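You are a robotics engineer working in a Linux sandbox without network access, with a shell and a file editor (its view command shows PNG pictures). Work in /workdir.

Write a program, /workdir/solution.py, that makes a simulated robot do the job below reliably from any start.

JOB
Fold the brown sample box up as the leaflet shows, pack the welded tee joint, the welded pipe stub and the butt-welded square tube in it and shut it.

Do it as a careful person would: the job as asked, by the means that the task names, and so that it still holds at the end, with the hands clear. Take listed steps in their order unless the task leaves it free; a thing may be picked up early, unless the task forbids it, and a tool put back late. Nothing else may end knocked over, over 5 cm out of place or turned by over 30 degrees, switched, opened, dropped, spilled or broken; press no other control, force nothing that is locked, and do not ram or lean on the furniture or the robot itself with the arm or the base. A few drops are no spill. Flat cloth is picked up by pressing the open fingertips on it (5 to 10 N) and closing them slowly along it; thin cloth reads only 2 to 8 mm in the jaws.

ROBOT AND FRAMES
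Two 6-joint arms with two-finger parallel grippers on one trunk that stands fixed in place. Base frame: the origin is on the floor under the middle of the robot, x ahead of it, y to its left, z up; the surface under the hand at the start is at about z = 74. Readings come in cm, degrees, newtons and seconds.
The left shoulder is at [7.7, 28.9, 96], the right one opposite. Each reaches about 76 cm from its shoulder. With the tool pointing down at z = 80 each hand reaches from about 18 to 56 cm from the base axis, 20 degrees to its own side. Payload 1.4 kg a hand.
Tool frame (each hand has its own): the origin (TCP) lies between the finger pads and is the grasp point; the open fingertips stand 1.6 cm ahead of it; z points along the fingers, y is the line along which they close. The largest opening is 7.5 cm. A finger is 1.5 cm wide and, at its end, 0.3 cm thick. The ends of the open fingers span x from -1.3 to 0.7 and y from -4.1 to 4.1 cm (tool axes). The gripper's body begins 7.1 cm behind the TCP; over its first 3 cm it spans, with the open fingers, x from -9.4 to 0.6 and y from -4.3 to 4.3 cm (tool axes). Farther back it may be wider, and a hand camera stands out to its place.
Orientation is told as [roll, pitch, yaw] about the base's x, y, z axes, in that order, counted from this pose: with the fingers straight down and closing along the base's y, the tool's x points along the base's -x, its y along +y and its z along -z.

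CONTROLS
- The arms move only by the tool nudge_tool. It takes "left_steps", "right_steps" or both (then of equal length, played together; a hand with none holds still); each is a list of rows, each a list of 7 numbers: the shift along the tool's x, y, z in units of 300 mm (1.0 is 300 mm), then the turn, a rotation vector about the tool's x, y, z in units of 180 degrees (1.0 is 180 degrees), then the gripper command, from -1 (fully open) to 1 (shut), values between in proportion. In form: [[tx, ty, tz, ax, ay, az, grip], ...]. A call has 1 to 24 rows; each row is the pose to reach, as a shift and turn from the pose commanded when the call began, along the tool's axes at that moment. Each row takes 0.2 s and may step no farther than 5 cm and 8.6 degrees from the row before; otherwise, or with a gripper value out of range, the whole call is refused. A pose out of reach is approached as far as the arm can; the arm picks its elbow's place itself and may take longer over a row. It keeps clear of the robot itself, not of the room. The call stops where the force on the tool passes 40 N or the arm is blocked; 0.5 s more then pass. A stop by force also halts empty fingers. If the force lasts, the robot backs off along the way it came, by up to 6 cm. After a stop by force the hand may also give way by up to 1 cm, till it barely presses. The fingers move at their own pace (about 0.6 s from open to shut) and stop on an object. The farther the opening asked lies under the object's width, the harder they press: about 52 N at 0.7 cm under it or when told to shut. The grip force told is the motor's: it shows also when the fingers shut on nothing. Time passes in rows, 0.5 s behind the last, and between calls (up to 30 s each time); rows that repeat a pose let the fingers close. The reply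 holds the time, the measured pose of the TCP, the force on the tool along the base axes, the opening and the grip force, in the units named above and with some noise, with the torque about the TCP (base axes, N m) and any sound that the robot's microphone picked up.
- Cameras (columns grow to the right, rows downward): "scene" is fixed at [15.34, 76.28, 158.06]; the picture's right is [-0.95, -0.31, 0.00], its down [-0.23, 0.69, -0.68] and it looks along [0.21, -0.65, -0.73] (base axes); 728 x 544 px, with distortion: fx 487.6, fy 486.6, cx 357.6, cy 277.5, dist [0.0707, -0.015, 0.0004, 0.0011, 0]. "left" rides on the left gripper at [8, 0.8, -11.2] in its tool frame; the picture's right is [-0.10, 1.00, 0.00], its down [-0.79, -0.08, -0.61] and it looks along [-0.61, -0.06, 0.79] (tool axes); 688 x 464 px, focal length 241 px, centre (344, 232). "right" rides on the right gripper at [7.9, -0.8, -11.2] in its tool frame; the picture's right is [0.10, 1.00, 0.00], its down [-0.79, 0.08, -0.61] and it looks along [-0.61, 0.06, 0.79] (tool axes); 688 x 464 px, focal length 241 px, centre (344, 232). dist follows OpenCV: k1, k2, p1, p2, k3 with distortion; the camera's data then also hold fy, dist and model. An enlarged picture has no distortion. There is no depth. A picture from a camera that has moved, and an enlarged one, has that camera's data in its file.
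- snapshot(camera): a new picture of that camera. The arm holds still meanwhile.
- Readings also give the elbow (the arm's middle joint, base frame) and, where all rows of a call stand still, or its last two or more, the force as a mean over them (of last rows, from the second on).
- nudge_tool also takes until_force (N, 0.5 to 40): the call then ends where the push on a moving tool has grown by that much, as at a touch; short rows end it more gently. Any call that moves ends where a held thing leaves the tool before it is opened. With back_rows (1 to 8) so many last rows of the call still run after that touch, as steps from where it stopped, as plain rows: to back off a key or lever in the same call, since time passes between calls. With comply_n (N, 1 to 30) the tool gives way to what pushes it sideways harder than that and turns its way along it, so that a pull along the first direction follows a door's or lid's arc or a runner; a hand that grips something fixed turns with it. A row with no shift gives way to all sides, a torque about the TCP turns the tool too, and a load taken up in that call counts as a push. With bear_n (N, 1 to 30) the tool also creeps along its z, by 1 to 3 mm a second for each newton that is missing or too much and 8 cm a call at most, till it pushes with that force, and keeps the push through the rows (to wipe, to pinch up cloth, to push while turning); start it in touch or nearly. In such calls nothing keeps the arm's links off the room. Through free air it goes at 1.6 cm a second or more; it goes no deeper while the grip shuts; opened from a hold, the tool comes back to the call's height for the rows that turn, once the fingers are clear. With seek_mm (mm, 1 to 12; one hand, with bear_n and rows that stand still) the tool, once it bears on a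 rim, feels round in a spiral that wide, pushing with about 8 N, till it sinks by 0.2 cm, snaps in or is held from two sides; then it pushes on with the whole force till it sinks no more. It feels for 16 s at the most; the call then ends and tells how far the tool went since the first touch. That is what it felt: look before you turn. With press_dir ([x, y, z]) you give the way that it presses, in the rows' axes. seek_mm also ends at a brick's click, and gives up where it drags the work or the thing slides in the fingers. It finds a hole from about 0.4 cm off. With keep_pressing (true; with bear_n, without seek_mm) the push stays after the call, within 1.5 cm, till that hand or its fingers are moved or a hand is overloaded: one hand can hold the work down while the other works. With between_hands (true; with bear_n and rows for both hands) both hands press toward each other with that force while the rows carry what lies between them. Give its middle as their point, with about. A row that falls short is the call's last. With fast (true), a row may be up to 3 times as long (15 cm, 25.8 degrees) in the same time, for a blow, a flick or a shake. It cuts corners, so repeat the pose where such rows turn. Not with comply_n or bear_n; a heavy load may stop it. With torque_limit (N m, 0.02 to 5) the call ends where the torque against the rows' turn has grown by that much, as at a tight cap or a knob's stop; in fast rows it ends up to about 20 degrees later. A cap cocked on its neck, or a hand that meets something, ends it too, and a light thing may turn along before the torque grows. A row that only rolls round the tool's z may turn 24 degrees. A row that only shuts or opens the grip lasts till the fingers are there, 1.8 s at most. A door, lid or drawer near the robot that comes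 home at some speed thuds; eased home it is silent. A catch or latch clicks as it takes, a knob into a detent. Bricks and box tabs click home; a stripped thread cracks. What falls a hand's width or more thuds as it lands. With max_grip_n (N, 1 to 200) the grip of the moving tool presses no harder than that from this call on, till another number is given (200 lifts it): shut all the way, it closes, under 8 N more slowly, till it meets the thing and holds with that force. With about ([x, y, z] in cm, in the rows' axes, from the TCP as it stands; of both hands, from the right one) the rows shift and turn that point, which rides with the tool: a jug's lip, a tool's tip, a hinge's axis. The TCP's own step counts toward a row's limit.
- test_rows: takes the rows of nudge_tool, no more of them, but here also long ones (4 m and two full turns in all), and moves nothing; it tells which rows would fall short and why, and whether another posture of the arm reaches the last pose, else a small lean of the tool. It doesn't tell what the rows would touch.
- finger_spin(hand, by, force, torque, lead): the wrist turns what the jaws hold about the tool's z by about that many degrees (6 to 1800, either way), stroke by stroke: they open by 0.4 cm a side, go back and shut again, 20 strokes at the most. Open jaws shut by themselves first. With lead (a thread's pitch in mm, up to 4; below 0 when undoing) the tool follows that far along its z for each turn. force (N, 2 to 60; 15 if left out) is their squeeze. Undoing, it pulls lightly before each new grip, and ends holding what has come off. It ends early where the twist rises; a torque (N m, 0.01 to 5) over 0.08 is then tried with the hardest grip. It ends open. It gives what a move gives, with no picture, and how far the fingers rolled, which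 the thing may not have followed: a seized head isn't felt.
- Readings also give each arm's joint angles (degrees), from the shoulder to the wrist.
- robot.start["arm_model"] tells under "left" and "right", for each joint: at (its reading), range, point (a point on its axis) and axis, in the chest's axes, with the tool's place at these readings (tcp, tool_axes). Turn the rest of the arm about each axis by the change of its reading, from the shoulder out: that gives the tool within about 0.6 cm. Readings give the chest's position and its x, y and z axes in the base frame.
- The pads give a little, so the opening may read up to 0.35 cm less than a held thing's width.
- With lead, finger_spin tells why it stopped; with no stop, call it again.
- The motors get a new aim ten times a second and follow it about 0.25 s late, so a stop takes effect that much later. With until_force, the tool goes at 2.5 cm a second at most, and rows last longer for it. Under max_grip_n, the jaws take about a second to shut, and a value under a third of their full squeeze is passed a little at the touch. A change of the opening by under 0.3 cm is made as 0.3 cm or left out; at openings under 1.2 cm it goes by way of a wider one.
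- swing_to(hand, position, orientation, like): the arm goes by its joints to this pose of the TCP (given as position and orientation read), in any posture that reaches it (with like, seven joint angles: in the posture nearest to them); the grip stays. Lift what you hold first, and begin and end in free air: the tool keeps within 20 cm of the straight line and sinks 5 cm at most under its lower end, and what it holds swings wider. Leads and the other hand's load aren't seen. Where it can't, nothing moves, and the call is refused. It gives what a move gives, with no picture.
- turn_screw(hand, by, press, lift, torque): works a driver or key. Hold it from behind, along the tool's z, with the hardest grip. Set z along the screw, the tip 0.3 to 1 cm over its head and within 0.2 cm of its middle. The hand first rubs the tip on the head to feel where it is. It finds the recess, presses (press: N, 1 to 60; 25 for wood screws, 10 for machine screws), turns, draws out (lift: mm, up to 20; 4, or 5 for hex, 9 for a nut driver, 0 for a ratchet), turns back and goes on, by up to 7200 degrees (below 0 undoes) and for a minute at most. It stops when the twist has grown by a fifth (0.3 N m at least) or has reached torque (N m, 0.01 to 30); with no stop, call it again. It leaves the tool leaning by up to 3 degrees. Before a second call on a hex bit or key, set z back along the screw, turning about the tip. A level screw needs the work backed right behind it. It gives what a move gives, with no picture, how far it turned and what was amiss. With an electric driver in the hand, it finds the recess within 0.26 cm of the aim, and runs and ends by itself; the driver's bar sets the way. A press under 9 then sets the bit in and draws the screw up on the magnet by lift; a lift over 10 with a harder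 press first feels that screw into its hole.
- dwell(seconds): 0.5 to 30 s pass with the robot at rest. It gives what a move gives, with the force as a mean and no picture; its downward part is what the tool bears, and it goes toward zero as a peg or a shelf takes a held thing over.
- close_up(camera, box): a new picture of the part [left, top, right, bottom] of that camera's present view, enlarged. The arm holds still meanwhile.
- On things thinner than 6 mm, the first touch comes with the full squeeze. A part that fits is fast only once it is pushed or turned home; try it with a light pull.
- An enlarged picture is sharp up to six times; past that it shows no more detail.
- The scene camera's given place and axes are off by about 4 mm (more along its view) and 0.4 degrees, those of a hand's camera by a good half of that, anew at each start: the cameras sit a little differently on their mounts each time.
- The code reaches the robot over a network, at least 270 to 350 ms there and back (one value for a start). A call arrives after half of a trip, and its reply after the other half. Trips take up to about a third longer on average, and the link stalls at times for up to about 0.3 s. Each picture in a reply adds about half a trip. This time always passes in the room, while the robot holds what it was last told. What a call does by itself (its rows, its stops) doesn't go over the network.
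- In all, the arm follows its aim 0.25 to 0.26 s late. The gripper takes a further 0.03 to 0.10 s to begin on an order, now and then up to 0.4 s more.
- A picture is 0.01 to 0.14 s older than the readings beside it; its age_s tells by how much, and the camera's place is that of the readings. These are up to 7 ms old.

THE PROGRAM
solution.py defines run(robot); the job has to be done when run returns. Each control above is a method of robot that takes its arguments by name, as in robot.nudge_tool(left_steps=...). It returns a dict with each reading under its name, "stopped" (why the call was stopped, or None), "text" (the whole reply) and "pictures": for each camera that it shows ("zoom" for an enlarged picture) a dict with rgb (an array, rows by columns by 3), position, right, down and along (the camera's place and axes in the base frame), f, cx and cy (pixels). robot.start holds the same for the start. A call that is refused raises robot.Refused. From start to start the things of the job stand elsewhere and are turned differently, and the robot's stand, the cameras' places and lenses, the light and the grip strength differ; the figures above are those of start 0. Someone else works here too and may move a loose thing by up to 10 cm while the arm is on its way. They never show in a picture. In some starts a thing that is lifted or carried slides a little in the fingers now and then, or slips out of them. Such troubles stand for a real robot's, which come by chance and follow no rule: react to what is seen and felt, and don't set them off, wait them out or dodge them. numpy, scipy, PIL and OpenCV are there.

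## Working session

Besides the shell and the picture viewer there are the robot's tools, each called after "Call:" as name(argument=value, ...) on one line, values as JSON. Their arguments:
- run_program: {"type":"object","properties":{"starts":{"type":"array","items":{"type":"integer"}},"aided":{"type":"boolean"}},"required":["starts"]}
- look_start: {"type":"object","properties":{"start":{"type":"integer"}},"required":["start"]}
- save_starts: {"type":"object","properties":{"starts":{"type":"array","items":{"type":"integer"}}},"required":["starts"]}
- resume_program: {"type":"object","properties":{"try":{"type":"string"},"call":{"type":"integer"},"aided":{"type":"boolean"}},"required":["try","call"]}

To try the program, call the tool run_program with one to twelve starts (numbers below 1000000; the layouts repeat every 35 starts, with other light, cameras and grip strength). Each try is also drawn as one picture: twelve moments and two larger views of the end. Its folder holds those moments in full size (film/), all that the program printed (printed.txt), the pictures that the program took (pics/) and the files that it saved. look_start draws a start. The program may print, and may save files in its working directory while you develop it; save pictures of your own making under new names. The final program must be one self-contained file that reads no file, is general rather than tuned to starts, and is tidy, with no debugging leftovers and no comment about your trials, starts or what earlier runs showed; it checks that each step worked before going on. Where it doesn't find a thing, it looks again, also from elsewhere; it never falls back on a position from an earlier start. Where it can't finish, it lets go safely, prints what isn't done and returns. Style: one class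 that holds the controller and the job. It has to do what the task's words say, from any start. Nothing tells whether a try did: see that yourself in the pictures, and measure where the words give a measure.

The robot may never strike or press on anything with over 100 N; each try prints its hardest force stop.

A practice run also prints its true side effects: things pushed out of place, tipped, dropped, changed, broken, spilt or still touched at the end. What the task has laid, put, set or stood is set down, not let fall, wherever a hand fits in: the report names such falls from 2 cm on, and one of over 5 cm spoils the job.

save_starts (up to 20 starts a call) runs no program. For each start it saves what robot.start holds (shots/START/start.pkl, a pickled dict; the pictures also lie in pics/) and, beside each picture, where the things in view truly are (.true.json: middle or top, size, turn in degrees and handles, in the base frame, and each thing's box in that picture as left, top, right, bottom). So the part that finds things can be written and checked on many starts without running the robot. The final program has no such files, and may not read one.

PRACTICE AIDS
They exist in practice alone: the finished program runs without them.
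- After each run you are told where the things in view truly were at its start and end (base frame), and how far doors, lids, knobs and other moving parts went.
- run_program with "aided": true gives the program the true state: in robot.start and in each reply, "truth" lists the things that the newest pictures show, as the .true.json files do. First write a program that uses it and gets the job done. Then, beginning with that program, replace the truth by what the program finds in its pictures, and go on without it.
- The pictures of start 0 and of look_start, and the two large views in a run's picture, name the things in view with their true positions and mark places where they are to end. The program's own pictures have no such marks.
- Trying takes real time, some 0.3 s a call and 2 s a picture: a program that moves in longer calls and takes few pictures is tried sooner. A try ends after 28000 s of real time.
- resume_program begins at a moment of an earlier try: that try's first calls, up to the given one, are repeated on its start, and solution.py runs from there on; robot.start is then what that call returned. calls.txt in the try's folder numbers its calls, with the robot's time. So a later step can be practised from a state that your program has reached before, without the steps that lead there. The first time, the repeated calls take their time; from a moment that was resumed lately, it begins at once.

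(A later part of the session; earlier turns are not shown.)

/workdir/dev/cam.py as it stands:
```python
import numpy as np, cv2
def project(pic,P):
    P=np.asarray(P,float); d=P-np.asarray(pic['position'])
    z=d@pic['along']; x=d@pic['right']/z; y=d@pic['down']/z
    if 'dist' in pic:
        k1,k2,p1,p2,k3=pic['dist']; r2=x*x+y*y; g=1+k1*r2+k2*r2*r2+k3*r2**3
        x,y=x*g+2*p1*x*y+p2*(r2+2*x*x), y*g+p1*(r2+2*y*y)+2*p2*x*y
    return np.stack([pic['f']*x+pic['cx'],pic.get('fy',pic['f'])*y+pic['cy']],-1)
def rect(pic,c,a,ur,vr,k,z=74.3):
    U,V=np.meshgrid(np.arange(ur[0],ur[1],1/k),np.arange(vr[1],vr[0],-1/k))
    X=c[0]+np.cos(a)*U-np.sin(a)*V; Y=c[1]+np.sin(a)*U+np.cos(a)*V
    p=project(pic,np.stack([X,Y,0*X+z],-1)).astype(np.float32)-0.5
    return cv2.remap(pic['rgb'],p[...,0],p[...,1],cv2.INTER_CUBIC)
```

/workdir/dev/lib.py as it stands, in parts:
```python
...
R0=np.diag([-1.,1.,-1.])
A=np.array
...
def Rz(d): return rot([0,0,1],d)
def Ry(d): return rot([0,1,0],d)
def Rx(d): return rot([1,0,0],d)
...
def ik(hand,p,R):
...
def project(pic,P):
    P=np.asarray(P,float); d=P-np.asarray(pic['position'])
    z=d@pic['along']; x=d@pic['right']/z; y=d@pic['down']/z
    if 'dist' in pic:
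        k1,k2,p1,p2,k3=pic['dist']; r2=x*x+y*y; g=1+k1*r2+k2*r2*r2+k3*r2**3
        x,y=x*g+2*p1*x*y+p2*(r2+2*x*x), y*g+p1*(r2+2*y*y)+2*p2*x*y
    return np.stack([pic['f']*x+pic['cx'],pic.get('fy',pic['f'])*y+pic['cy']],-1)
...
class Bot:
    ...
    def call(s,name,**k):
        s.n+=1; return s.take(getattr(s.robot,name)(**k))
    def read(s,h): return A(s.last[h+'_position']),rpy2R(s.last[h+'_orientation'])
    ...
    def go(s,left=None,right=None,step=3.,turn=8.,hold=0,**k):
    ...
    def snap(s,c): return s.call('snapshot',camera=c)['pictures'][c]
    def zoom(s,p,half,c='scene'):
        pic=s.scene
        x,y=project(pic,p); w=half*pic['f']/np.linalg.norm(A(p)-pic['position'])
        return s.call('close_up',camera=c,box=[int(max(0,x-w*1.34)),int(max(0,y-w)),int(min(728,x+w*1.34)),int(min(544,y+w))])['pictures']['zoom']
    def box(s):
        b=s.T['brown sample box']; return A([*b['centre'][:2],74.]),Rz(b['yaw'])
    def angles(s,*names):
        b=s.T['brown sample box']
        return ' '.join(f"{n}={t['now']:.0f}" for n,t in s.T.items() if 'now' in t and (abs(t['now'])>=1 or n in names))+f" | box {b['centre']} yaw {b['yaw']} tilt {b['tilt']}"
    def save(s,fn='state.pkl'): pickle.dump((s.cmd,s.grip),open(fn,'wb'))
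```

Call:
run_program(starts=[4])

```text
start 4: the program crashed; ended at 2 s after 2 calls; force stops 0; side effects: none; picture: runs/004_start4/film.png
truly, at the start (base frame, cm): brown sample box middle [39.6, 5.4, 74.1], turned -14.0 degrees; welded tee joint middle [52.7, -20.7, 75.3], turned -139.0 degrees; brown sample box inside top [39.6, 5.6, 74.3], turned -14.0 degrees; welded pipe stub middle [39.6, -27.1, 75.3], turned 174.0 degrees; butt-welded square tube middle [56.2, -36.1, 75.2], turned -174.0 degrees; brown sample box left side middle [27.1, 8.6, 74.1], turned to 0.0 degrees (shut 90.0, open 0.0); brown sample box left front ear middle [24.4, -2.3, 74.1], turned to -0.0 degrees (shut 90.0, open 0.0); brown sample box left back ear middle [30.0, 19.5, 74.1], turned to 0.0 degrees (shut 90.0, open 0.0); brown sample box front wall middle [36.7, -5.5, 74.1], turned to -0.0 degrees (shut 90.0, open 0.0); brown sample box back wall middle [42.4, 16.4, 74.1], turned to -0.0 degrees (shut 90.0, open 0.0); brown sample box wall top middle [36.0, -8.4, 74.1], turned to -0.0 degrees (shut 90.0, open 0.0); brown sample box inner wall middle [35.2, -11.3, 74.1], turned to -0.0 degrees (shut 90.0, open 0.0); brown sample box right side middle [52.0, 2.2, 74.1], turned to 0.0 degrees (shut 90.0, open 0.0); brown sample box right front ear middle [49.1, -8.7, 74.1], turned to -0.0 degrees (shut 90.0, open 0.0); brown sample box left lid wing middle [33.8, 30.1, 74.1], turned to 0.0 degrees (shut 90.0, open 0.0); brown sample box right back ear middle [54.8, 13.1, 74.1], turned to 0.0 degrees (shut 90.0, open 0.0)
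truly, at the end (base frame, cm): brown sample box middle [39.6, 5.4, 74.1], turned -14.0 degrees; welded tee joint middle [52.7, -20.7, 75.3], turned -139.0 degrees; brown sample box inside top [39.6, 5.6, 74.3], turned -14.0 degrees; welded pipe stub middle [39.6, -27.1, 75.3], turned 174.0 degrees; butt-welded square tube middle [56.2, -36.1, 75.2], turned -174.0 degrees; brown sample box left side middle [27.1, 8.6, 74.1], turned to 0.0 degrees (shut 90.0, open 0.0); brown sample box left front ear middle [24.4, -2.3, 74.1], turned to -0.0 degrees (shut 90.0, open 0.0); brown sample box left back ear middle [30.0, 19.5, 74.1], turned to 0.0 degrees (shut 90.0, open 0.0); brown sample box front wall middle [36.7, -5.5, 74.1], turned to -0.0 degrees (shut 90.0, open 0.0); brown sample box back wall middle [42.4, 16.4, 74.1], turned to -0.0 degrees (shut 90.0, open 0.0); brown sample box wall top middle [36.0, -8.4, 74.1], turned to -0.0 degrees (shut 90.0, open 0.0); brown sample box inner wall middle [35.2, -11.3, 74.1], turned to -0.0 degrees (shut 90.0, open 0.0); brown sample box right side middle [52.0, 2.2, 74.1], turned to 0.0 degrees (shut 90.0, open 0.0); brown sample box right front ear middle [49.1, -8.7, 74.1], turned to -0.0 degrees (shut 90.0, open 0.0); brown sample box left lid wing middle [33.8, 30.1, 74.1], turned to 0.0 degrees (shut 90.0, open 0.0); brown sample box right back ear middle [54.8, 13.1, 74.1], turned to 0.0 degrees (shut 90.0, open 0.0)
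truly, parts that move: brown sample box left side turns from 90 (shut) to 0 (open) degrees: 0 at the start, 0 to 0 on the way, 0 at the end; brown sample box left front ear turns from 90 (shut) to 0 (open) degrees: -0 at the start, -0 to -0 on the way, -0 at the end; brown sample box left back ear turns from 90 (shut) to 0 (open) degrees: 0 at the start, 0 to 0 on the way, 0 at the end; brown sample box front wall turns from 90 (shut) to 0 (open) degrees: -0 at the start, -0 to -0 on the way, -0 at the end; brown sample box back wall turns from 90 (shut) to 0 (open) degrees: -0 at the start, -0 to -0 on the way, -0 at the end; brown sample box wall top turns from 90 (shut) to 0 (open) degrees: -0 at the start, -0 to -0 on the way, -0 at the end; brown sample box inner wall turns from 90 (shut) to 0 (open) degrees: -0 at the start, -0 to -0 on the way, -0 at the end; brown sample box right side turns from 90 (shut) to 0 (open) degrees: 0 at the start, 0 to 0 on the way, 0 at the end
[ 0.46  0.42 -0.78]
a (array([ 20.78,  26.44, 109.47, -66.2 ,  91.12, 146.29]), np.float64(16.971396696287748))
b (array([ 19.04,  16.66, 108.88, -55.83,  89.48,  56.9 ]), np.float64(16.776712490434768))
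Traceback (most recent call last):
  File "solution.py", line 12, in run
    b.swing('left',p,R); b.go(left=[(None,None,7.5)],hold=3); b.st(nm,'left')
    ~~~~~~~^^^^^^^^^^^^
  File "/workdir/dev/lib.py", line 63, in swing
    s.call('swing_to',hand=h,position=[float(x) for x in p],orientation=[float(x) for x in R2rpy(R)]); s.cmd[h]=(A(p,float),R)
    ~~~~~~^^^^^^^^^^^^^^^^^^^^^^^^^^^^^^^^^^^^^^^^^^^^^^^^^^^^^^^^^^^^^^^^^^^^^^^^^^^^^^^^^^^^^^^^^^^
  File "/workdir/dev/lib.py", line 60, in call
    s.n+=1; return s.take(getattr(s.robot,name)(**k))
                          ~~~~~~~~~~~~~~~~~~~~~^^^^^
Refused: it found no way there; nothing moved
```

```bash
cd /workdir; sed -i "s/b.swing('left',p,R); b.go(left=\[(None,None,7.5)\],hold=3)/b.go(left=[(p,frame(z,[0,-1,0]) if nm=='b' else None),(p,R,7.5)],hold=3)/; s/(('a',-d),.*):/(('b',np.cross(d,z)),('f',unit(d+np.cross(d,z))),('e',d),('c',-np.cross(d,z))):/; s/\[0,-1,0\]/[0,0,-1]/" solution.py; cat solution.py
```

```text
import sys; sys.path.insert(0,'/workdir/dev')
from lib import *
def run(robot):
    b=Bot(robot); b.scene=robot.start['pictures']['scene']; out=[]
    c=A(b.scene['position'])
    b.swing('right',[30,-45,100],R0)
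    p=A([58,8,118.]); d=unit(p-c); print(d)
    z=unit(A([1,-0.3,0.3])-d*(d@A([1,-0.3,0.3])))
    for nm,x in (('b',np.cross(d,z)),('f',unit(d+np.cross(d,z))),('e',d),('c',-np.cross(d,z))):
        R=frame(z,x); print(nm,ik('left',p,R))
        if margin('left',p,R)<1: continue
        b.go(left=[(p,frame(z,[0,0,-1]) if nm=='b' else None),(p,R,7.5)],hold=3); b.st(nm,'left')
        out.append((nm,b.zoom(p-6*z,10),b.read('left')))
        b.go(left=[(None,None,0)],hold=3)
        out.append((nm,b.zoom(p-6*z,10),b.read('left')))
    b.snap('left')
    pickle.dump(out,open('g.pkl','wb'))
```

Call:
run_program(starts=[4], aided=true)

```text
start 4: the program ran to its end; ended at 23 s after 15 calls; force stops 0; side effects: none; picture: runs/005_start4/film.png
truly, at the start (base frame, cm): brown sample box middle [39.6, 5.4, 74.1], turned -14.0 degrees; welded tee joint middle [52.7, -20.7, 75.3], turned -139.0 degrees; brown sample box inside top [39.6, 5.6, 74.3], turned -14.0 degrees; welded pipe stub middle [39.6, -27.1, 75.3], turned 174.0 degrees; butt-welded square tube middle [56.2, -36.1, 75.2], turned -174.0 degrees; brown sample box left side middle [27.1, 8.6, 74.1], turned to 0.0 degrees (shut 90.0, open 0.0); brown sample box left front ear middle [24.4, -2.3, 74.1], turned to -0.0 degrees (shut 90.0, open 0.0); brown sample box left back ear middle [30.0, 19.5, 74.1], turned to 0.0 degrees (shut 90.0, open 0.0); brown sample box front wall middle [36.7, -5.5, 74.1], turned to -0.0 degrees (shut 90.0, open 0.0); brown sample box back wall middle [42.4, 16.4, 74.1], turned to -0.0 degrees (shut 90.0, open 0.0); brown sample box wall top middle [36.0, -8.4, 74.1], turned to -0.0 degrees (shut 90.0, open 0.0); brown sample box inner wall middle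 [35.2, -11.3, 74.1], turned to -0.0 degrees (shut 90.0, open 0.0); brown sample box right side middle [52.0, 2.2, 74.1], turned to 0.0 degrees (shut 90.0, open 0.0); brown sample box right front ear middle [49.1, -8.7, 74.1], turned to -0.0 degrees (shut 90.0, open 0.0); brown sample box left lid wing middle [33.8, 30.1, 74.1], turned to 0.0 degrees (shut 90.0, open 0.0); brown sample box right back ear middle [54.8, 13.1, 74.1], turned to 0.0 degrees (shut 90.0, open 0.0)
truly, at the end (base frame, cm): brown sample box middle [39.6, 5.4, 74.1], turned -14.0 degrees; welded tee joint middle [52.7, -20.7, 75.3], turned -139.0 degrees; brown sample box inside top [39.6, 5.6, 74.3], turned -14.0 degrees; welded pipe stub middle [39.6, -27.1, 75.3], turned 174.0 degrees; butt-welded square tube middle [56.2, -36.1, 75.2], turned -174.0 degrees; brown sample box inner wall middle [35.2, -11.3, 74.1], turned to -0.0 degrees (shut 90.0, open 0.0); sample box leaflet middle [74.4, 20.9, 87.3], turned -81.0 degrees
truly, parts that move: brown sample box left side turns from 90 (shut) to 0 (open) degrees: 0 at the start, 0 to 0 on the way, 0 at the end; brown sample box left front ear turns from 90 (shut) to 0 (open) degrees: -0 at the start, -0 to -0 on the way, -0 at the end; brown sample box left back ear turns from 90 (shut) to 0 (open) degrees: 0 at the start, 0 to 0 on the way, 0 at the end; brown sample box front wall turns from 90 (shut) to 0 (open) degrees: -0 at the start, -0 to -0 on the way, -0 at the end; brown sample box back wall turns from 90 (shut) to 0 (open) degrees: -0 at the start, -0 to -0 on the way, -0 at the end; brown sample box wall top turns from 90 (shut) to 0 (open) degrees: -0 at the start, -0 to -0 on the way, -0 at the end; brown sample box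 inner wall turns from 90 (shut) to 0 (open) degrees: -0 at the start, -0 to -0 on the way, -0 at the end; brown sample box right side turns from 90 (shut) to 0 (open) degrees: 0 at the start, 0 to 0 on the way, 0 at the end
[ 0.46  0.42 -0.78]
b (array([ 19.04,  16.66, 108.88, -55.83,  89.48,  56.9 ]), np.float64(16.776712490434768))
[3] b l read [ 57.9    8.01 118.37] err [-0.1   0.01  0.37] [ 0.07 -0.39  0.03] F [0.5 0.  1.1] w 7.5
f (array([ 23.08,  14.15, 107.86, -52.33,  93.28,  10.49]), np.float64(16.437622518938298))
[7] f l read [ 58.14   8.1  117.56] err [ 0.14  0.1  -0.44] [-0.02  0.51 -0.19] F [-0.1  0.6 -1.3] w 7.5
e (array([ 27.81,  15.73, 107.28, -53.5 ,  97.71, -36.16]), np.float64(16.249268192248564))
[11] e l read [ 58.01   8.15 117.84] err [ 0.01  0.15 -0.16] [-0.11  0.54 -0.04] F [-1.2  1.3 -0.1] w 7.5
c (array([  29.1 ,   25.42,  107.98,  -63.95,   98.91, -126.62]), np.float64(16.47771001881324))
```

```bash
cd /workdir; cat > dev/gview.py <<'E'
import sys; sys.path.insert(0,'/workdir/dev')
from lib import *
o=pickle.load(open('runs/005_start4/g.pkl','rb'))
ims=[]
for nm,pic,(p,R) in o:
    im=np.clip((pic['rgb']/255.)**0.6*290,0,255).astype(np.uint8).copy()
    for ax,col in zip(range(3),((255,0,0),(0,255,0),(0,0,255))):
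        for k in range(0,6) if ax<2 else range(-12,3):
            q=project(pic,p+R[:,ax]*k); cv2.circle(im,(int(q[0]),int(q[1])),2,col,-1)
    ims.append(im)
cv2.imwrite('/tmp/a.png',np.vstack([np.hstack(ims[0::2]),np.hstack(ims[1::2])])[:,:,::-1])
E
python3 dev/gview.py
```

```text
(no output)
```

View /tmp/a.png

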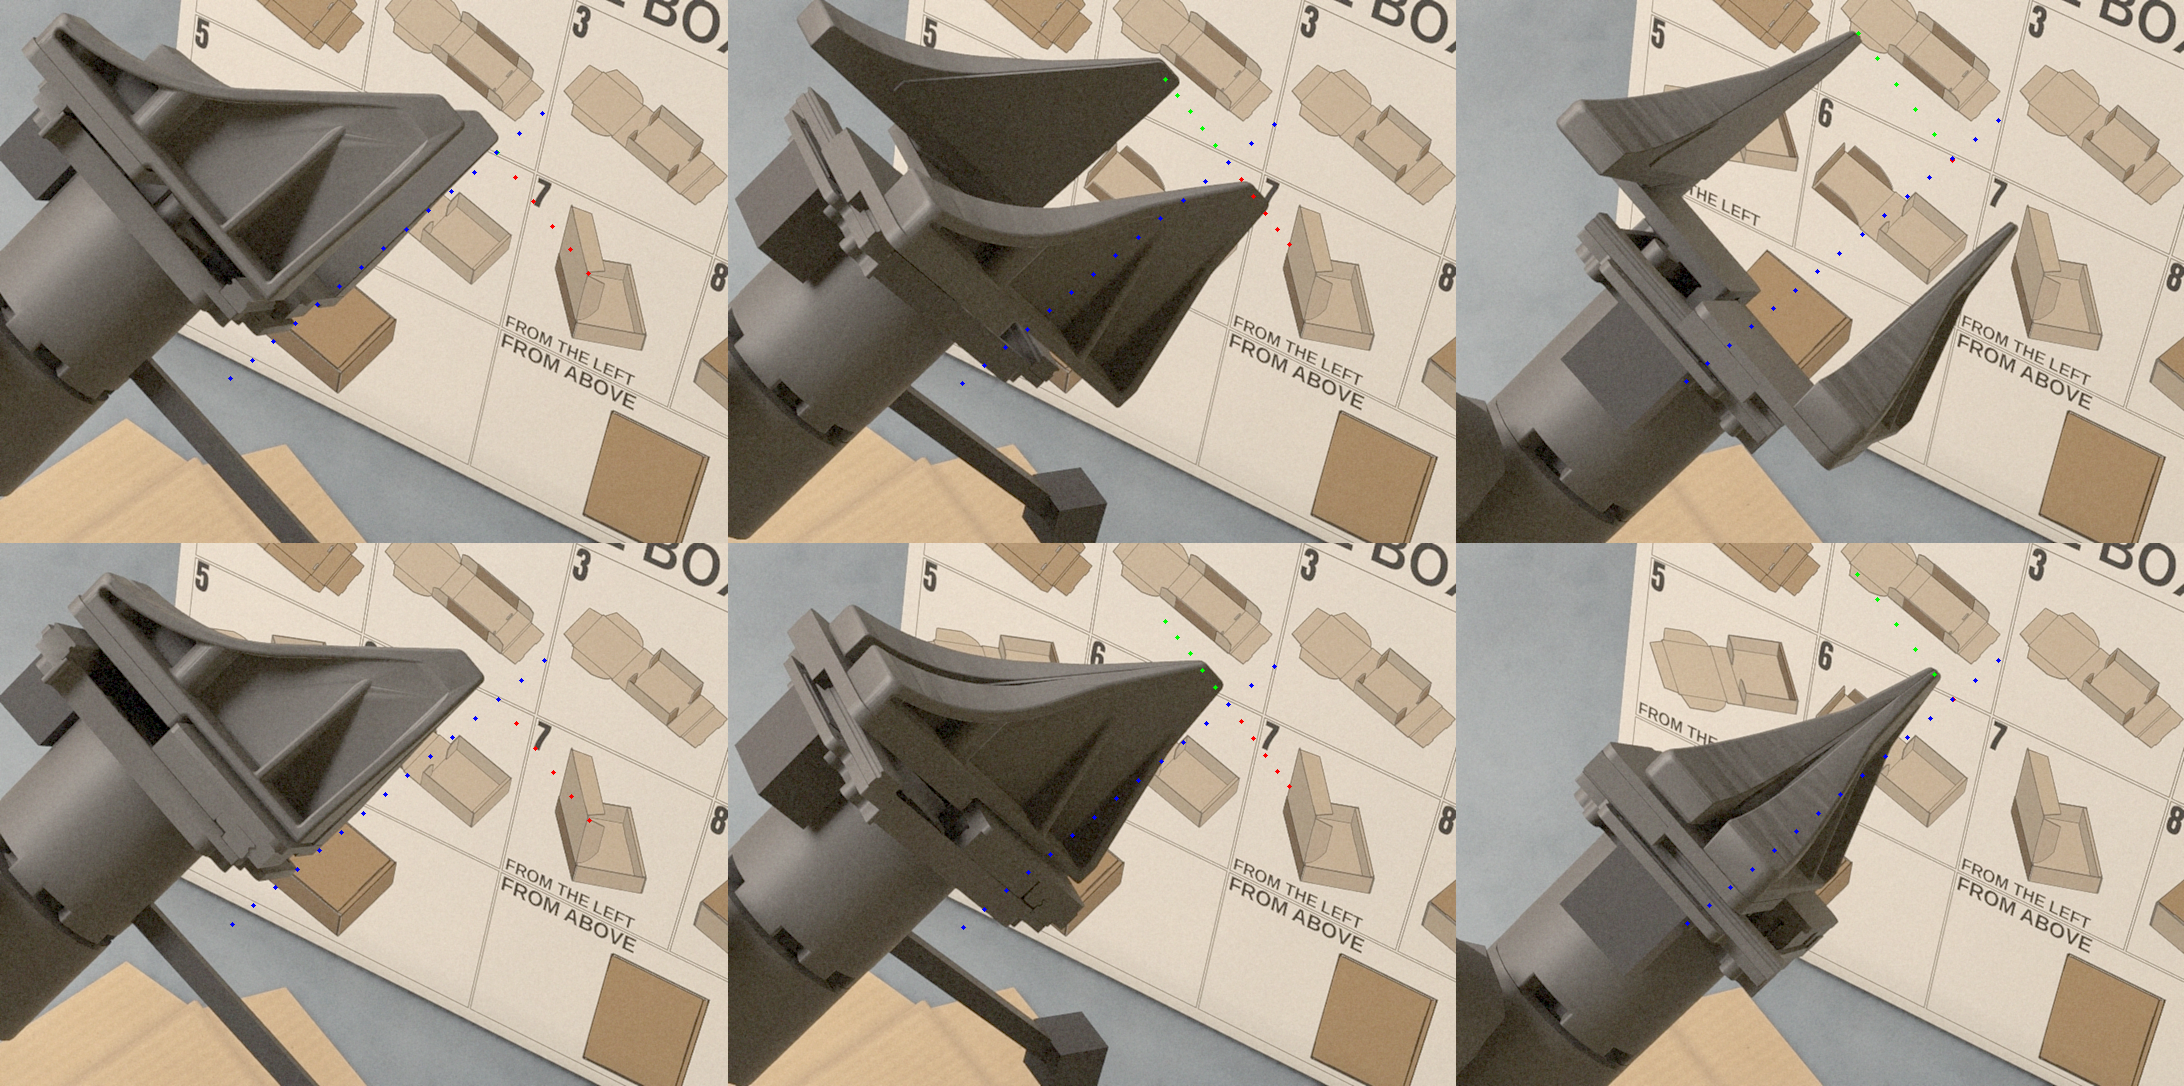

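```bash
cd /workdir; python3 -c "
import sys; sys.path.insert(0,'dev')
from cam import *; import pickle,json
P=pickle.load(open('dev/poses.pkl','rb'))
ims=[]
k=2.6
for s in range(35):
    st=pickle.load(open(f'shots/{s}/start.pkl','rb'))
    im=rect(st['pictures']['scene'],[0,0],0,(0,100),(-55,65),k,74).copy()
    for x in range(0,100,10):
        for y in range(-50,65,10): cv2.circle(im,(int(x*k),int((65-y)*k)),2 if (x,y)==(40,0) else 1,(255,255,0) if y else (255,0,0),-1)
    for c in ['scene','left','right']:
        for t in json.load(open(f'shots/{s}/pics/000_{c}.true.json'))['things']:
            if 'weld' in t['name']: cv2.circle(im,(int(t['centre'][0]*k),int((65-t['centre'][1])*k)),7,(0,255,0),1)
            elif 'brown' not in t['name']: print(s,t)
    cv2.putText(im,str(s),(100,30),0,1,(255,0,0),2)
    ims.append(im)
cv2.imwrite('/tmp/b.png',np.vstack([np.hstack(ims[i*7:i*7+7]) for i in range(5)])[:,:,::-1])
" | cut -c1-200 | head
```

```text
(no output)
```

View /tmp/b.png

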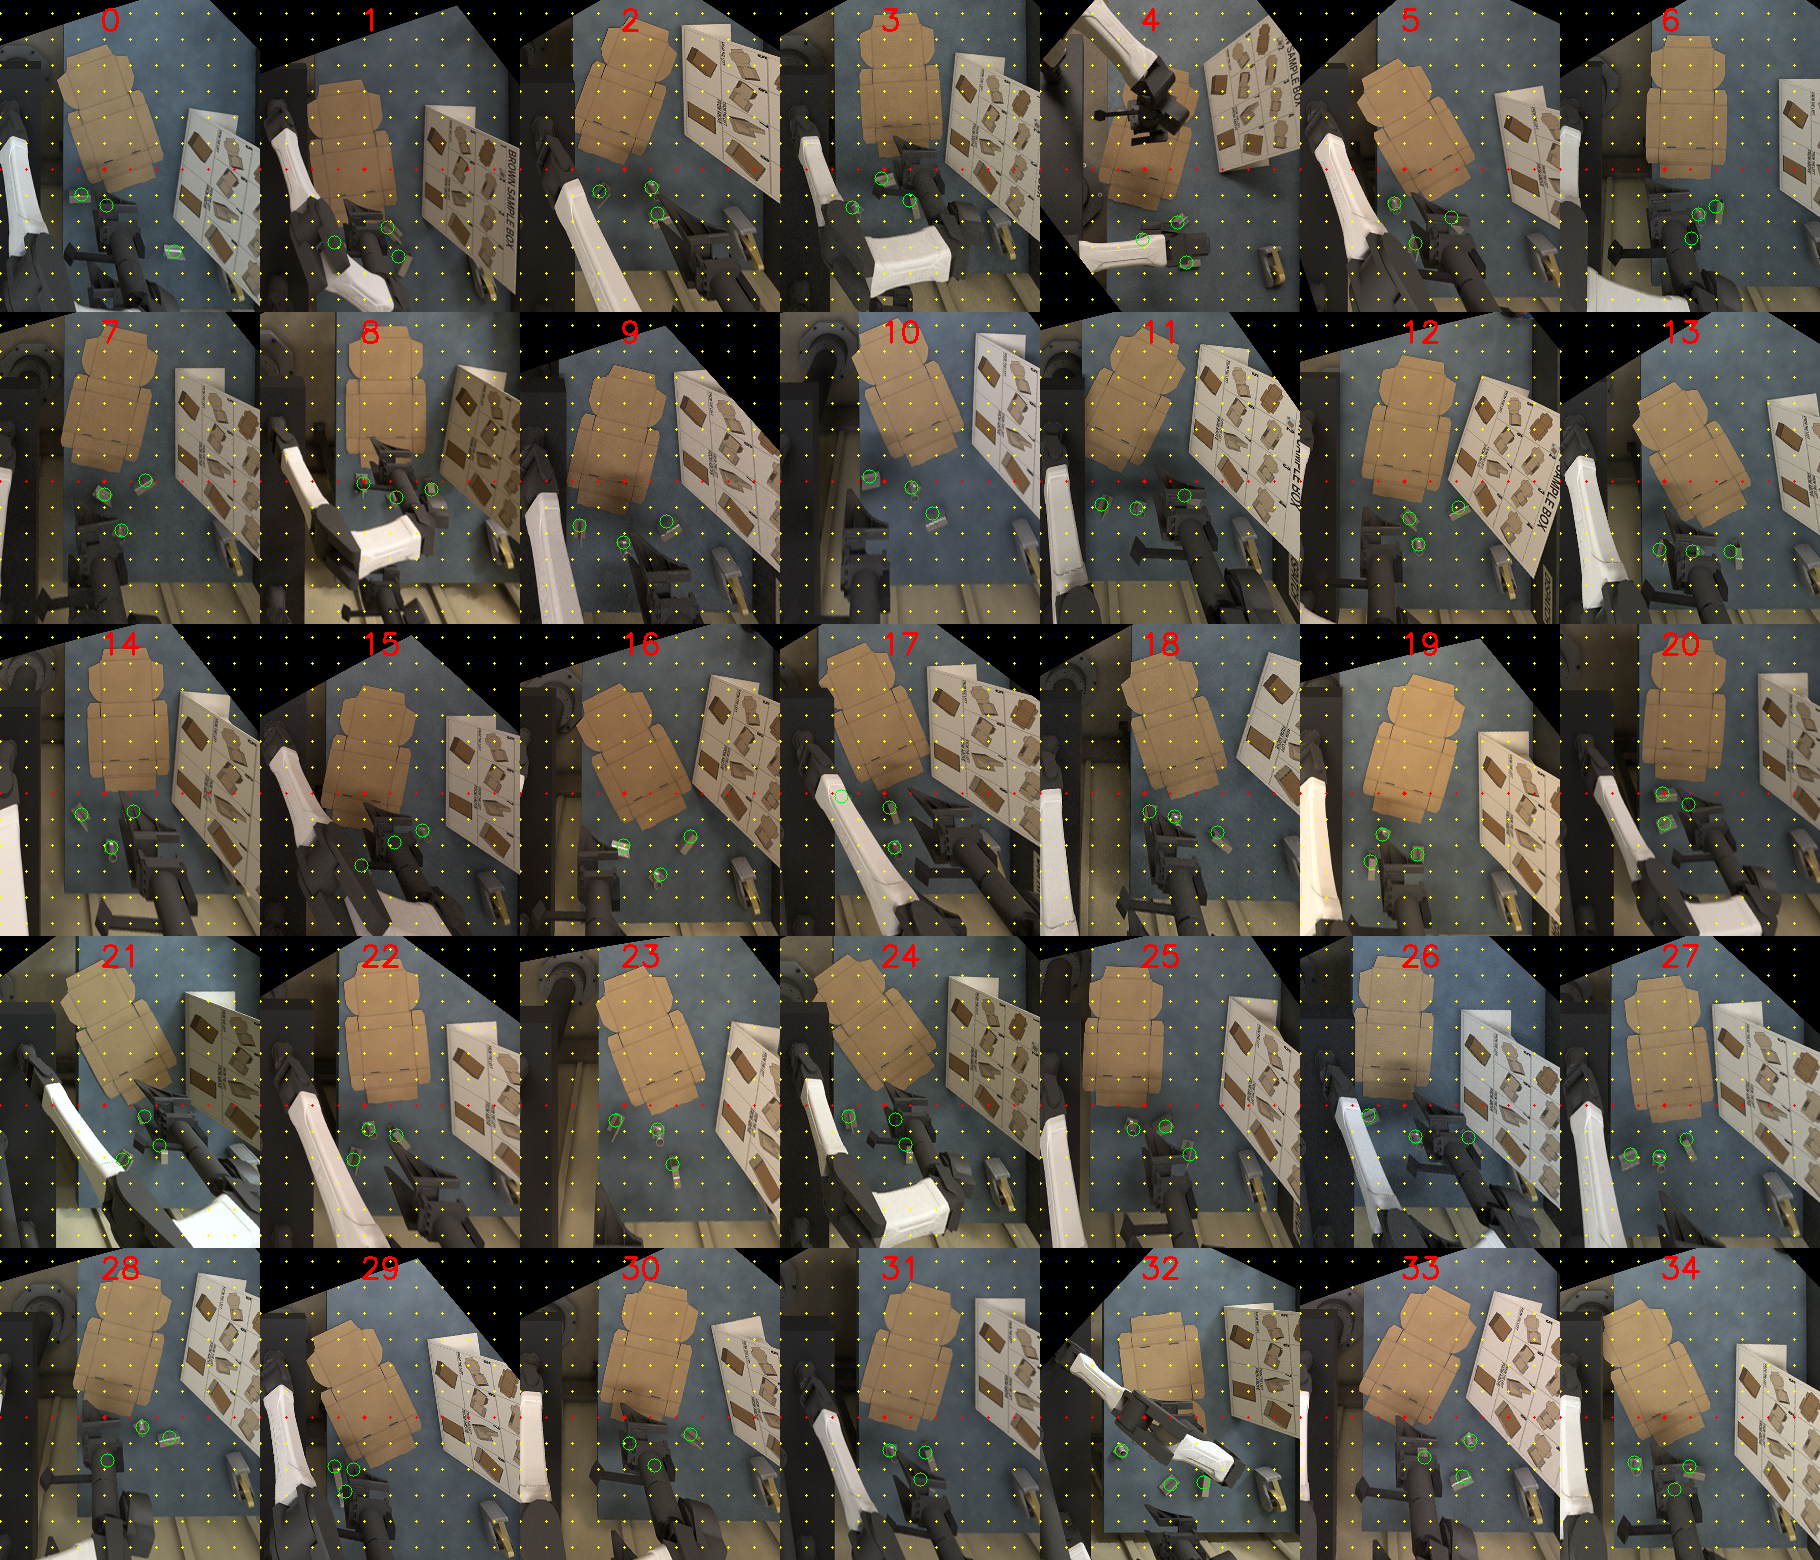

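```bash
cd /workdir
cat > solution.py <<'E'
import sys; sys.path.insert(0,'/workdir/dev')
from lib import *
def run(robot):
    b=Bot(robot); b.scene=robot.start['pictures']['scene']
    o,Q=b.box()
    P=lambda u,v,h: o+Q@[u,v,h+1.6]
    RL=Q@Rx(-15)@R0; RR=Q@Rx(15)@R0
    b.go(left=[(P(0,14,10),RL,0)],right=[(P(0,-10,10),RR,0)],hold=2); b.st('up','left'); b.st('up','right')
    for h in (3,1,0,-1,-2,-3):
        b.go(left=[(P(0,14,h),)],right=[(P(0,-10,h),)],hold=2); b.st(h,'left'); b.st(h,'right')
    b.snap('left'); b.snap('right'); b.snap('scene')
    print(b.angles())
    o=A([40,5,74.]); Q0=Q; Q=np.eye(3)
    RL=Q@Rx(-15)@R0; RR=Q@Rx(15)@R0
    b.go(left=[(P(0,14,-3),RL)],right=[(P(0,-10,-3),RR)],step=.5,turn=1,hold=2); b.st(h,'left'); b.st(h,'right')
    print(b.angles())
    b.go(left=[(P(0,14,6),RL)],right=[(P(0,-5,6),RR)],hold=2)
    b.snap('scene'); print(b.angles())
    o,Q=b.box()
    RR=Q@Rx(30)@R0
    b.go(left=[(P(-17.5,5,6),Q@Ry(-10)@Rz(90)@R0@Rz(0))],right=[(P(0,-5,6),RR),(P(0,-5,-3),RR)],hold=2); b.st(h,'left'); b.st(h,'right')
    b.save()
E
python3 - <<'E'
import sys; sys.path.insert(0,'/workdir/dev')
from lib import *
for yaw in (0,90,-90):
  for t in (0,-15,-30):
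    print(yaw,t,ik('left',[23,10,76],Ry(t)@Rz(yaw)@R0))
E
```

```text
0 0 (array([ 43.06,  25.94, 129.2 ,  24.85,  90.  ,  43.06]), np.float64(24.03709594124584))
0 -15 (array([ 49.73,  18.4 , 139.94,  11.83, 101.39,  48.74]), np.float64(28.237408364658375))
0 -30 (array([ 58.  ,  14.9 , 148.81,  -0.72, 115.09,  54.19]), np.float64(31.860855807596085))
90 0 (array([ 42.54,  16.56, 144.71,  18.73,  90.  , 132.54]), np.float64(30.169179136999084))
90 -15 (array([ 50.86,  11.87, 154.9 ,   3.63, 101.58, 139.88]), np.float64(34.4136540066004))
90 -30 (array([ 60.89,  13.98, 162.54, -12.21, 115.9 , 147.26]), np.float64(37.68629771341701))
-90 0 (array([ 55.13,  26.62, 128.04,  25.35,  90.  , -34.87]), np.float64(23.594580957847523))
-90 -15 (array([ 62.51,  23.22, 136.31,  13.42, 103.27, -28.31]), np.float64(26.792062269525125))
-90 -30 (array([ 70.41,  24.33, 142.01,   2.71, 118.1 , -22.34]), np.float64(29.06926007909147))
```

```bash
cd /workdir; python3 - <<'E'
s=open('solution.py').read()
s=s.replace("Q@Ry(-10)@Rz(90)@R0@Rz(0)","Q@Ry(-25)@Rz(-90)@R0").replace("    b.save()\n","""    for h in (1,0,-.5):
        b.go(left=[(P(-17.5,5,h),)],hold=2); b.st(h,'left')
    for u in (-16.5,-15.5,-14.5,-13.5):
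        b.go(left=[(P(u,5,-.5),)],hold=2); b.st(u,'left'); print(b.angles())
    b.zoom(P(-15,5,0),6)
    for u,h in ((-13.5,0.3),(-13.5,1),(-13.5,2),(-13,3),(-12,4),(-10,4),(-8,4)):
        b.go(left=[(P(u,5,h),)],hold=2,step=.5); b.st((u,h),'left'); print(b.angles())
    b.zoom(P(-15,5,0),10)
    b.go(left=[(P(-18,5,4),)],hold=2); print(b.angles())
    b.call('dwell',seconds=10); print(b.angles())
    b.snap('scene')
    b.save()
""")
open('solution.py','w').write(s)
E
```

```text
(no output)
```

Call:
run_program(starts=[4], aided=true)

```text
start 4: the program ran to its end; ended at 60 s after 33 calls; force stops 1, the hardest at 40 N; side effects: none; picture: runs/006_start4/film.png
truly, at the start (base frame, cm): brown sample box middle [39.6, 5.4, 74.1], turned -14.0 degrees; welded tee joint middle [52.7, -20.7, 75.3], turned -139.0 degrees; brown sample box inside top [39.6, 5.6, 74.3], turned -14.0 degrees; welded pipe stub middle [39.6, -27.1, 75.3], turned 174.0 degrees; butt-welded square tube middle [56.2, -36.1, 75.2], turned -174.0 degrees; brown sample box left side middle [27.1, 8.6, 74.1], turned to 0.0 degrees (shut 90.0, open 0.0); brown sample box left front ear middle [24.4, -2.3, 74.1], turned to -0.0 degrees (shut 90.0, open 0.0); brown sample box left back ear middle [30.0, 19.5, 74.1], turned to 0.0 degrees (shut 90.0, open 0.0); brown sample box front wall middle [36.7, -5.5, 74.1], turned to -0.0 degrees (shut 90.0, open 0.0); brown sample box back wall middle [42.4, 16.4, 74.1], turned to -0.0 degrees (shut 90.0, open 0.0); brown sample box wall top middle [36.0, -8.4, 74.1], turned to -0.0 degrees (shut 90.0, open 0.0); brown sample box inner wall middle [35.2, -11.3, 74.1], turned to -0.0 degrees (shut 90.0, open 0.0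); brown sample box right side middle [52.0, 2.2, 74.1], turned to 0.0 degrees (shut 90.0, open 0.0); brown sample box right front ear middle [49.1, -8.7, 74.1], turned to -0.0 degrees (shut 90.0, open 0.0); brown sample box left lid wing middle [33.8, 30.1, 74.1], turned to 0.0 degrees (shut 90.0, open 0.0); brown sample box right back ear middle [54.8, 13.1, 74.1], turned to 0.0 degrees (shut 90.0, open 0.0)
truly, at the end (base frame, cm): brown sample box middle [41.1, 6.9, 74.1], turned -16.0 degrees; welded tee joint middle [52.7, -20.7, 75.3], turned -139.0 degrees; brown sample box inside top [41.1, 7.1, 74.3], turned -16.0 degrees; welded pipe stub middle [39.6, -27.1, 75.3], turned 174.0 degrees; butt-welded square tube middle [56.2, -36.1, 75.2], turned -174.0 degrees; brown sample box front wall middle [38.0, -4.0, 74.1], turned to -0.0 degrees (shut 90.0, open 0.0); brown sample box wall top middle [37.2, -6.8, 74.2], turned to 0.0 degrees (shut 90.0, open 0.0); brown sample box left back ear middle [31.9, 21.3, 74.2], turned to 0.1 degrees (shut 90.0, open 0.0); brown sample box left side middle [28.8, 10.4, 74.2], turned to 0.2 degrees (shut 90.0, open 0.0); brown sample box inner wall middle [36.3, -9.7, 74.2], turned to -0.0 degrees (shut 90.0, open 0.0); brown sample box back wall middle [44.2, 17.8, 74.1], turned to 0.0 degrees (shut 90.0, open 0.0); brown sample box left front ear middle [25.7, -0.4, 74.2], turned to 0.0 degrees (shut 90.0, open 0.0); brown sample box right front ear middle [50.3, -7.4, 74.2], turned to 0.0 degrees (shut 90.0, open 0.0); brown sample box right side middle [53.4, 3.4, 74.2], turned to 0.0 degrees (shut 90.0, open 0.0); brown sample box left lid wing middle [36.0, 31.8, 74.2], turned to 0.0 degrees (shut 90.0, open 0.0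); brown sample box lid middle [47.2, 28.2, 74.1], turned to -0.0 degrees (shut 90.0, open 0.0)
truly, parts that move: brown sample box left side turns from 90 (shut) to 0 (open) degrees: 0 at the start, 0 to 0.2 on the way, 0.2 at the end; brown sample box left front ear turns from 90 (shut) to 0 (open) degrees: -0 at the start, -0 to -0 on the way, 0 at the end; brown sample box left back ear turns from 90 (shut) to 0 (open) degrees: 0 at the start, 0 to 0.1 on the way, 0.1 at the end; brown sample box front wall turns from 90 (shut) to 0 (open) degrees: -0 at the start, -0 to 0.1 on the way, -0 at the end; brown sample box back wall turns from 90 (shut) to 0 (open) degrees: -0 at the start, -0.1 to 0.4 on the way, 0 at the end; brown sample box wall top turns from 90 (shut) to 0 (open) degrees: -0 at the start, -0 to -0 on the way, 0 at the end; brown sample box inner wall turns from 90 (shut) to 0 (open) degrees: -0 at the start, -0 to -0 on the way, -0 at the end; brown sample box right side turns from 90 (shut) to 0 (open) degrees: 0 at the start, 0 to 0 on the way, 0 at the end
 | box [39.8, 5.5, 74.2] yaw -14.0 tilt 0
STOPPED stopped in row 7 (right hand): the force on the tool passed its limit at 40 N (the readings are from after the stop); the commanded pose is now the measured one
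[14] -3 l read [33.93 17.28 81.44] err [ 9.9   2.69 -0.16] [-17.8   22.44  62.23] F [-3.6  1.8  0.4] w 0.0
[14] -3 r read [38.79  0.91 75.39] err [0.2  0.26 2.79] [ 0.83 -0.41  0.5 ] F [-1.1 -1.1  0.7] w 0.0
[15] 1 l read [33.33 15.17 77.22] err [9.3  0.58 0.62] [-18.02  22.69  62.25] F [-0.1  0.2  0.9] w 0.0
[16] 0 l read [33.27 14.83 76.37] err [9.24 0.24 0.77] [-17.92  22.73  62.27] F [0.5 1.3 1.5] w 0.0
[17] -0.5 l read [33.17 14.57 75.97] err [ 9.14 -0.02  0.87] [-18.09  22.67  62.12] F [0.3 0.  0.2] w 0.0
[18] -16.5 l read [33.35 14.83 75.67] err [8.35 0.49 0.57] [-18.11  23.32  62.17] F [-2.1  0.1  3.8] w 0.0
 | box [39.9, 5.5, 74.1] yaw -14.0 tilt 0
[19] -15.5 l read [33.7  15.05 75.66] err [7.73 0.95 0.56] [-18.94  24.46  61.93] F [-4.  -0.5  5. ] w 0.0
 | box [40.1, 5.6, 74.1] yaw -14.0 tilt 0
[20] -14.5 l read [33.8  15.08 75.66] err [6.86 1.22 0.56] [-19.41  26.61  61.92] F [-3.2 -2.9  8. ] w 0.0
 | box [40.1, 5.6, 74.1] yaw -14.0 tilt 0
[21] -13.5 l read [33.89 15.14 75.64] err [5.98 1.52 0.54] [-19.98  28.61  61.99] F [-6.4 -2.9 13.5] w 0.0
 | box [40.1, 5.6, 74.1] yaw -14.0 tilt 0
[23] (-13.5, 0.3) l read [34.62 15.84 75.64] err [ 6.71  2.22 -0.26] [-19.99  27.06  61.69] F [-2.1 -2.8  8.5] w 0.0
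 | box [40.7, 6.2, 74.1] yaw -15.0 tilt 0
[24] (-13.5, 1) l read [35.22 16.91 75.66] err [ 7.31  3.29 -0.94] [-18.9   24.91  62.01] F [ 0.8 -1.9  1.6] w 0.0
 | box [41.0, 6.8, 74.2] yaw -16.0 tilt 0
[25] (-13.5, 2) l read [35.64 18.02 75.94] err [ 7.73  4.4  -1.66] [-17.87  23.31  62.14] F [ 0.6 -1.2  0.8] w 0.0
 | box [41.1, 6.9, 74.1] yaw -16.0 tilt 0
[26] (-13, 3) l read [36.06 18.84 76.63] err [ 7.66  5.34 -1.97] [-17.7   23.14  62.2 ] F [-0.3 -0.4 -1.5] w 0.0
 | box [41.1, 6.9, 74.1] yaw -16.0 tilt 0
[27] (-12, 4) l read [36.76 20.09 77.11] err [ 7.39  6.84 -2.49] [-17.45  23.01  62.29] F [-0.4 -0.5 -0.1] w 0.0
 | box [41.1, 6.9, 74.1] yaw -16.0 tilt 0
[28] (-10, 4) l read [38.13 21.45 76.56] err [ 6.82  8.68 -3.04] [-17.49  22.56  62.2 ] F [-0.9  0.3 -0.3] w 0.0
 | box [41.1, 6.9, 74.1] yaw -16.0 tilt 0
[29] (-8, 4) l read [39.38 22.85 75.68] err [ 6.13 10.56 -3.92] [-17.41  22.58  62.33] F [-0.8 -1.2 -0.3] w 0.0
 | box [41.1, 6.9, 74.1] yaw -16.0 tilt 0
 | box [41.1, 6.9, 74.1] yaw -16.0 tilt 0
 | box [41.1, 6.9, 74.1] yaw -16.0 tilt 0
```

```bash
cd /workdir; head -18 runs/006_start4/printed.txt
```

```text
[1] up l read [42.69 19.14 85.7 ] err [-0.3   0.16  0.1 ] [ 0.29 -0.07  0.3 ] F [-1.   0.5  0.4] w 0.0
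[1] up r read [37.12 -4.5  85.73] err [-0.06 -0.2   0.13] [-0.1   0.02  0.2 ] F [-1.6 -1.2 -0.7] w 0.0
[2] 3 l read [43.17 18.99 78.78] err [0.18 0.01 0.18] [ 0.22 -0.36  0.3 ] F [-0.1  0.   0.7] w 0.0
[2] 3 r read [37.48 -4.12 78.76] err [0.3  0.18 0.16] [ 0.12 -0.34  0.2 ] F [ 0.6 -0.7  0.8] w 0.0
[3] 1 l read [42.86 19.1  76.68] err [-0.13  0.12  0.08] [ 0.19 -0.05  0.  ] F [-0.1 -0.3  0.1] w 0.0
[3] 1 r read [37.4  -4.29 76.76] err [0.22 0.01 0.16] [-0.02 -0.1   0.1 ] F [ 0.1 -0.6  0.7] w 0.0
[4] 0 l read [43.   19.06 75.85] err [0.01 0.08 0.25] [ 0.15 -0.24  0.  ] F [-0.3 -1.2  2. ] w 0.0
[4] 0 r read [37.34 -4.34 75.74] err [ 0.16 -0.04  0.14] [-0.05 -0.19  0.1 ] F [0.3 0.8 0.9] w 0.0
[5] -1 l read [43.02 19.07 75.82] err [0.03 0.09 1.22] [ 0.05 -0.22  0.1 ] F [-0.8  0.7  5.5] w 0.0
[5] -1 r read [37.28 -4.28 75.55] err [0.1  0.02 0.95] [ 0.  -0.   0.1] F [-2.3 -2.8  5.5] w 0.0
[6] -2 l read [42.98 19.01 75.79] err [-0.01  0.03  2.19] [-0.51  0.02  0.3 ] F [-2.7  1.   9.6] w 0.0
[6] -2 r read [37.28 -4.26 75.5 ] err [0.1  0.04 1.9 ] [ 0.41  0.41 -0.  ] F [-4.  -4.4 10.4] w 0.0
[7] -3 l read [42.98 19.   75.76] err [-0.01  0.02  3.16] [-1.19  0.19  0.5 ] F [-5.1  2.7 15.5] w 0.0
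[7] -3 r read [37.29 -4.32 75.42] err [ 0.11 -0.02  2.82] [ 1.41  1.09 -0.11] F [-5.5 -6.9 15.6] w 0.0
 | box [39.6, 5.4, 74.1] yaw -14.0 tilt 0
[11] -3 l read [42.55 19.08 75.5 ] err [2.55 0.08 2.9 ] [-1.38 -4.51  0.44] F [ 1.1  4.1 14.7] w 0.0
[11] -3 r read [37.8  -4.54 75.64] err [-2.2   0.46  3.04] [ 2.3   6.3  -0.23] F [-5.4 -2.8 14. ] w 0.0
 | box [39.6, 5.4, 74.1] yaw -14.0 tilt 0
```

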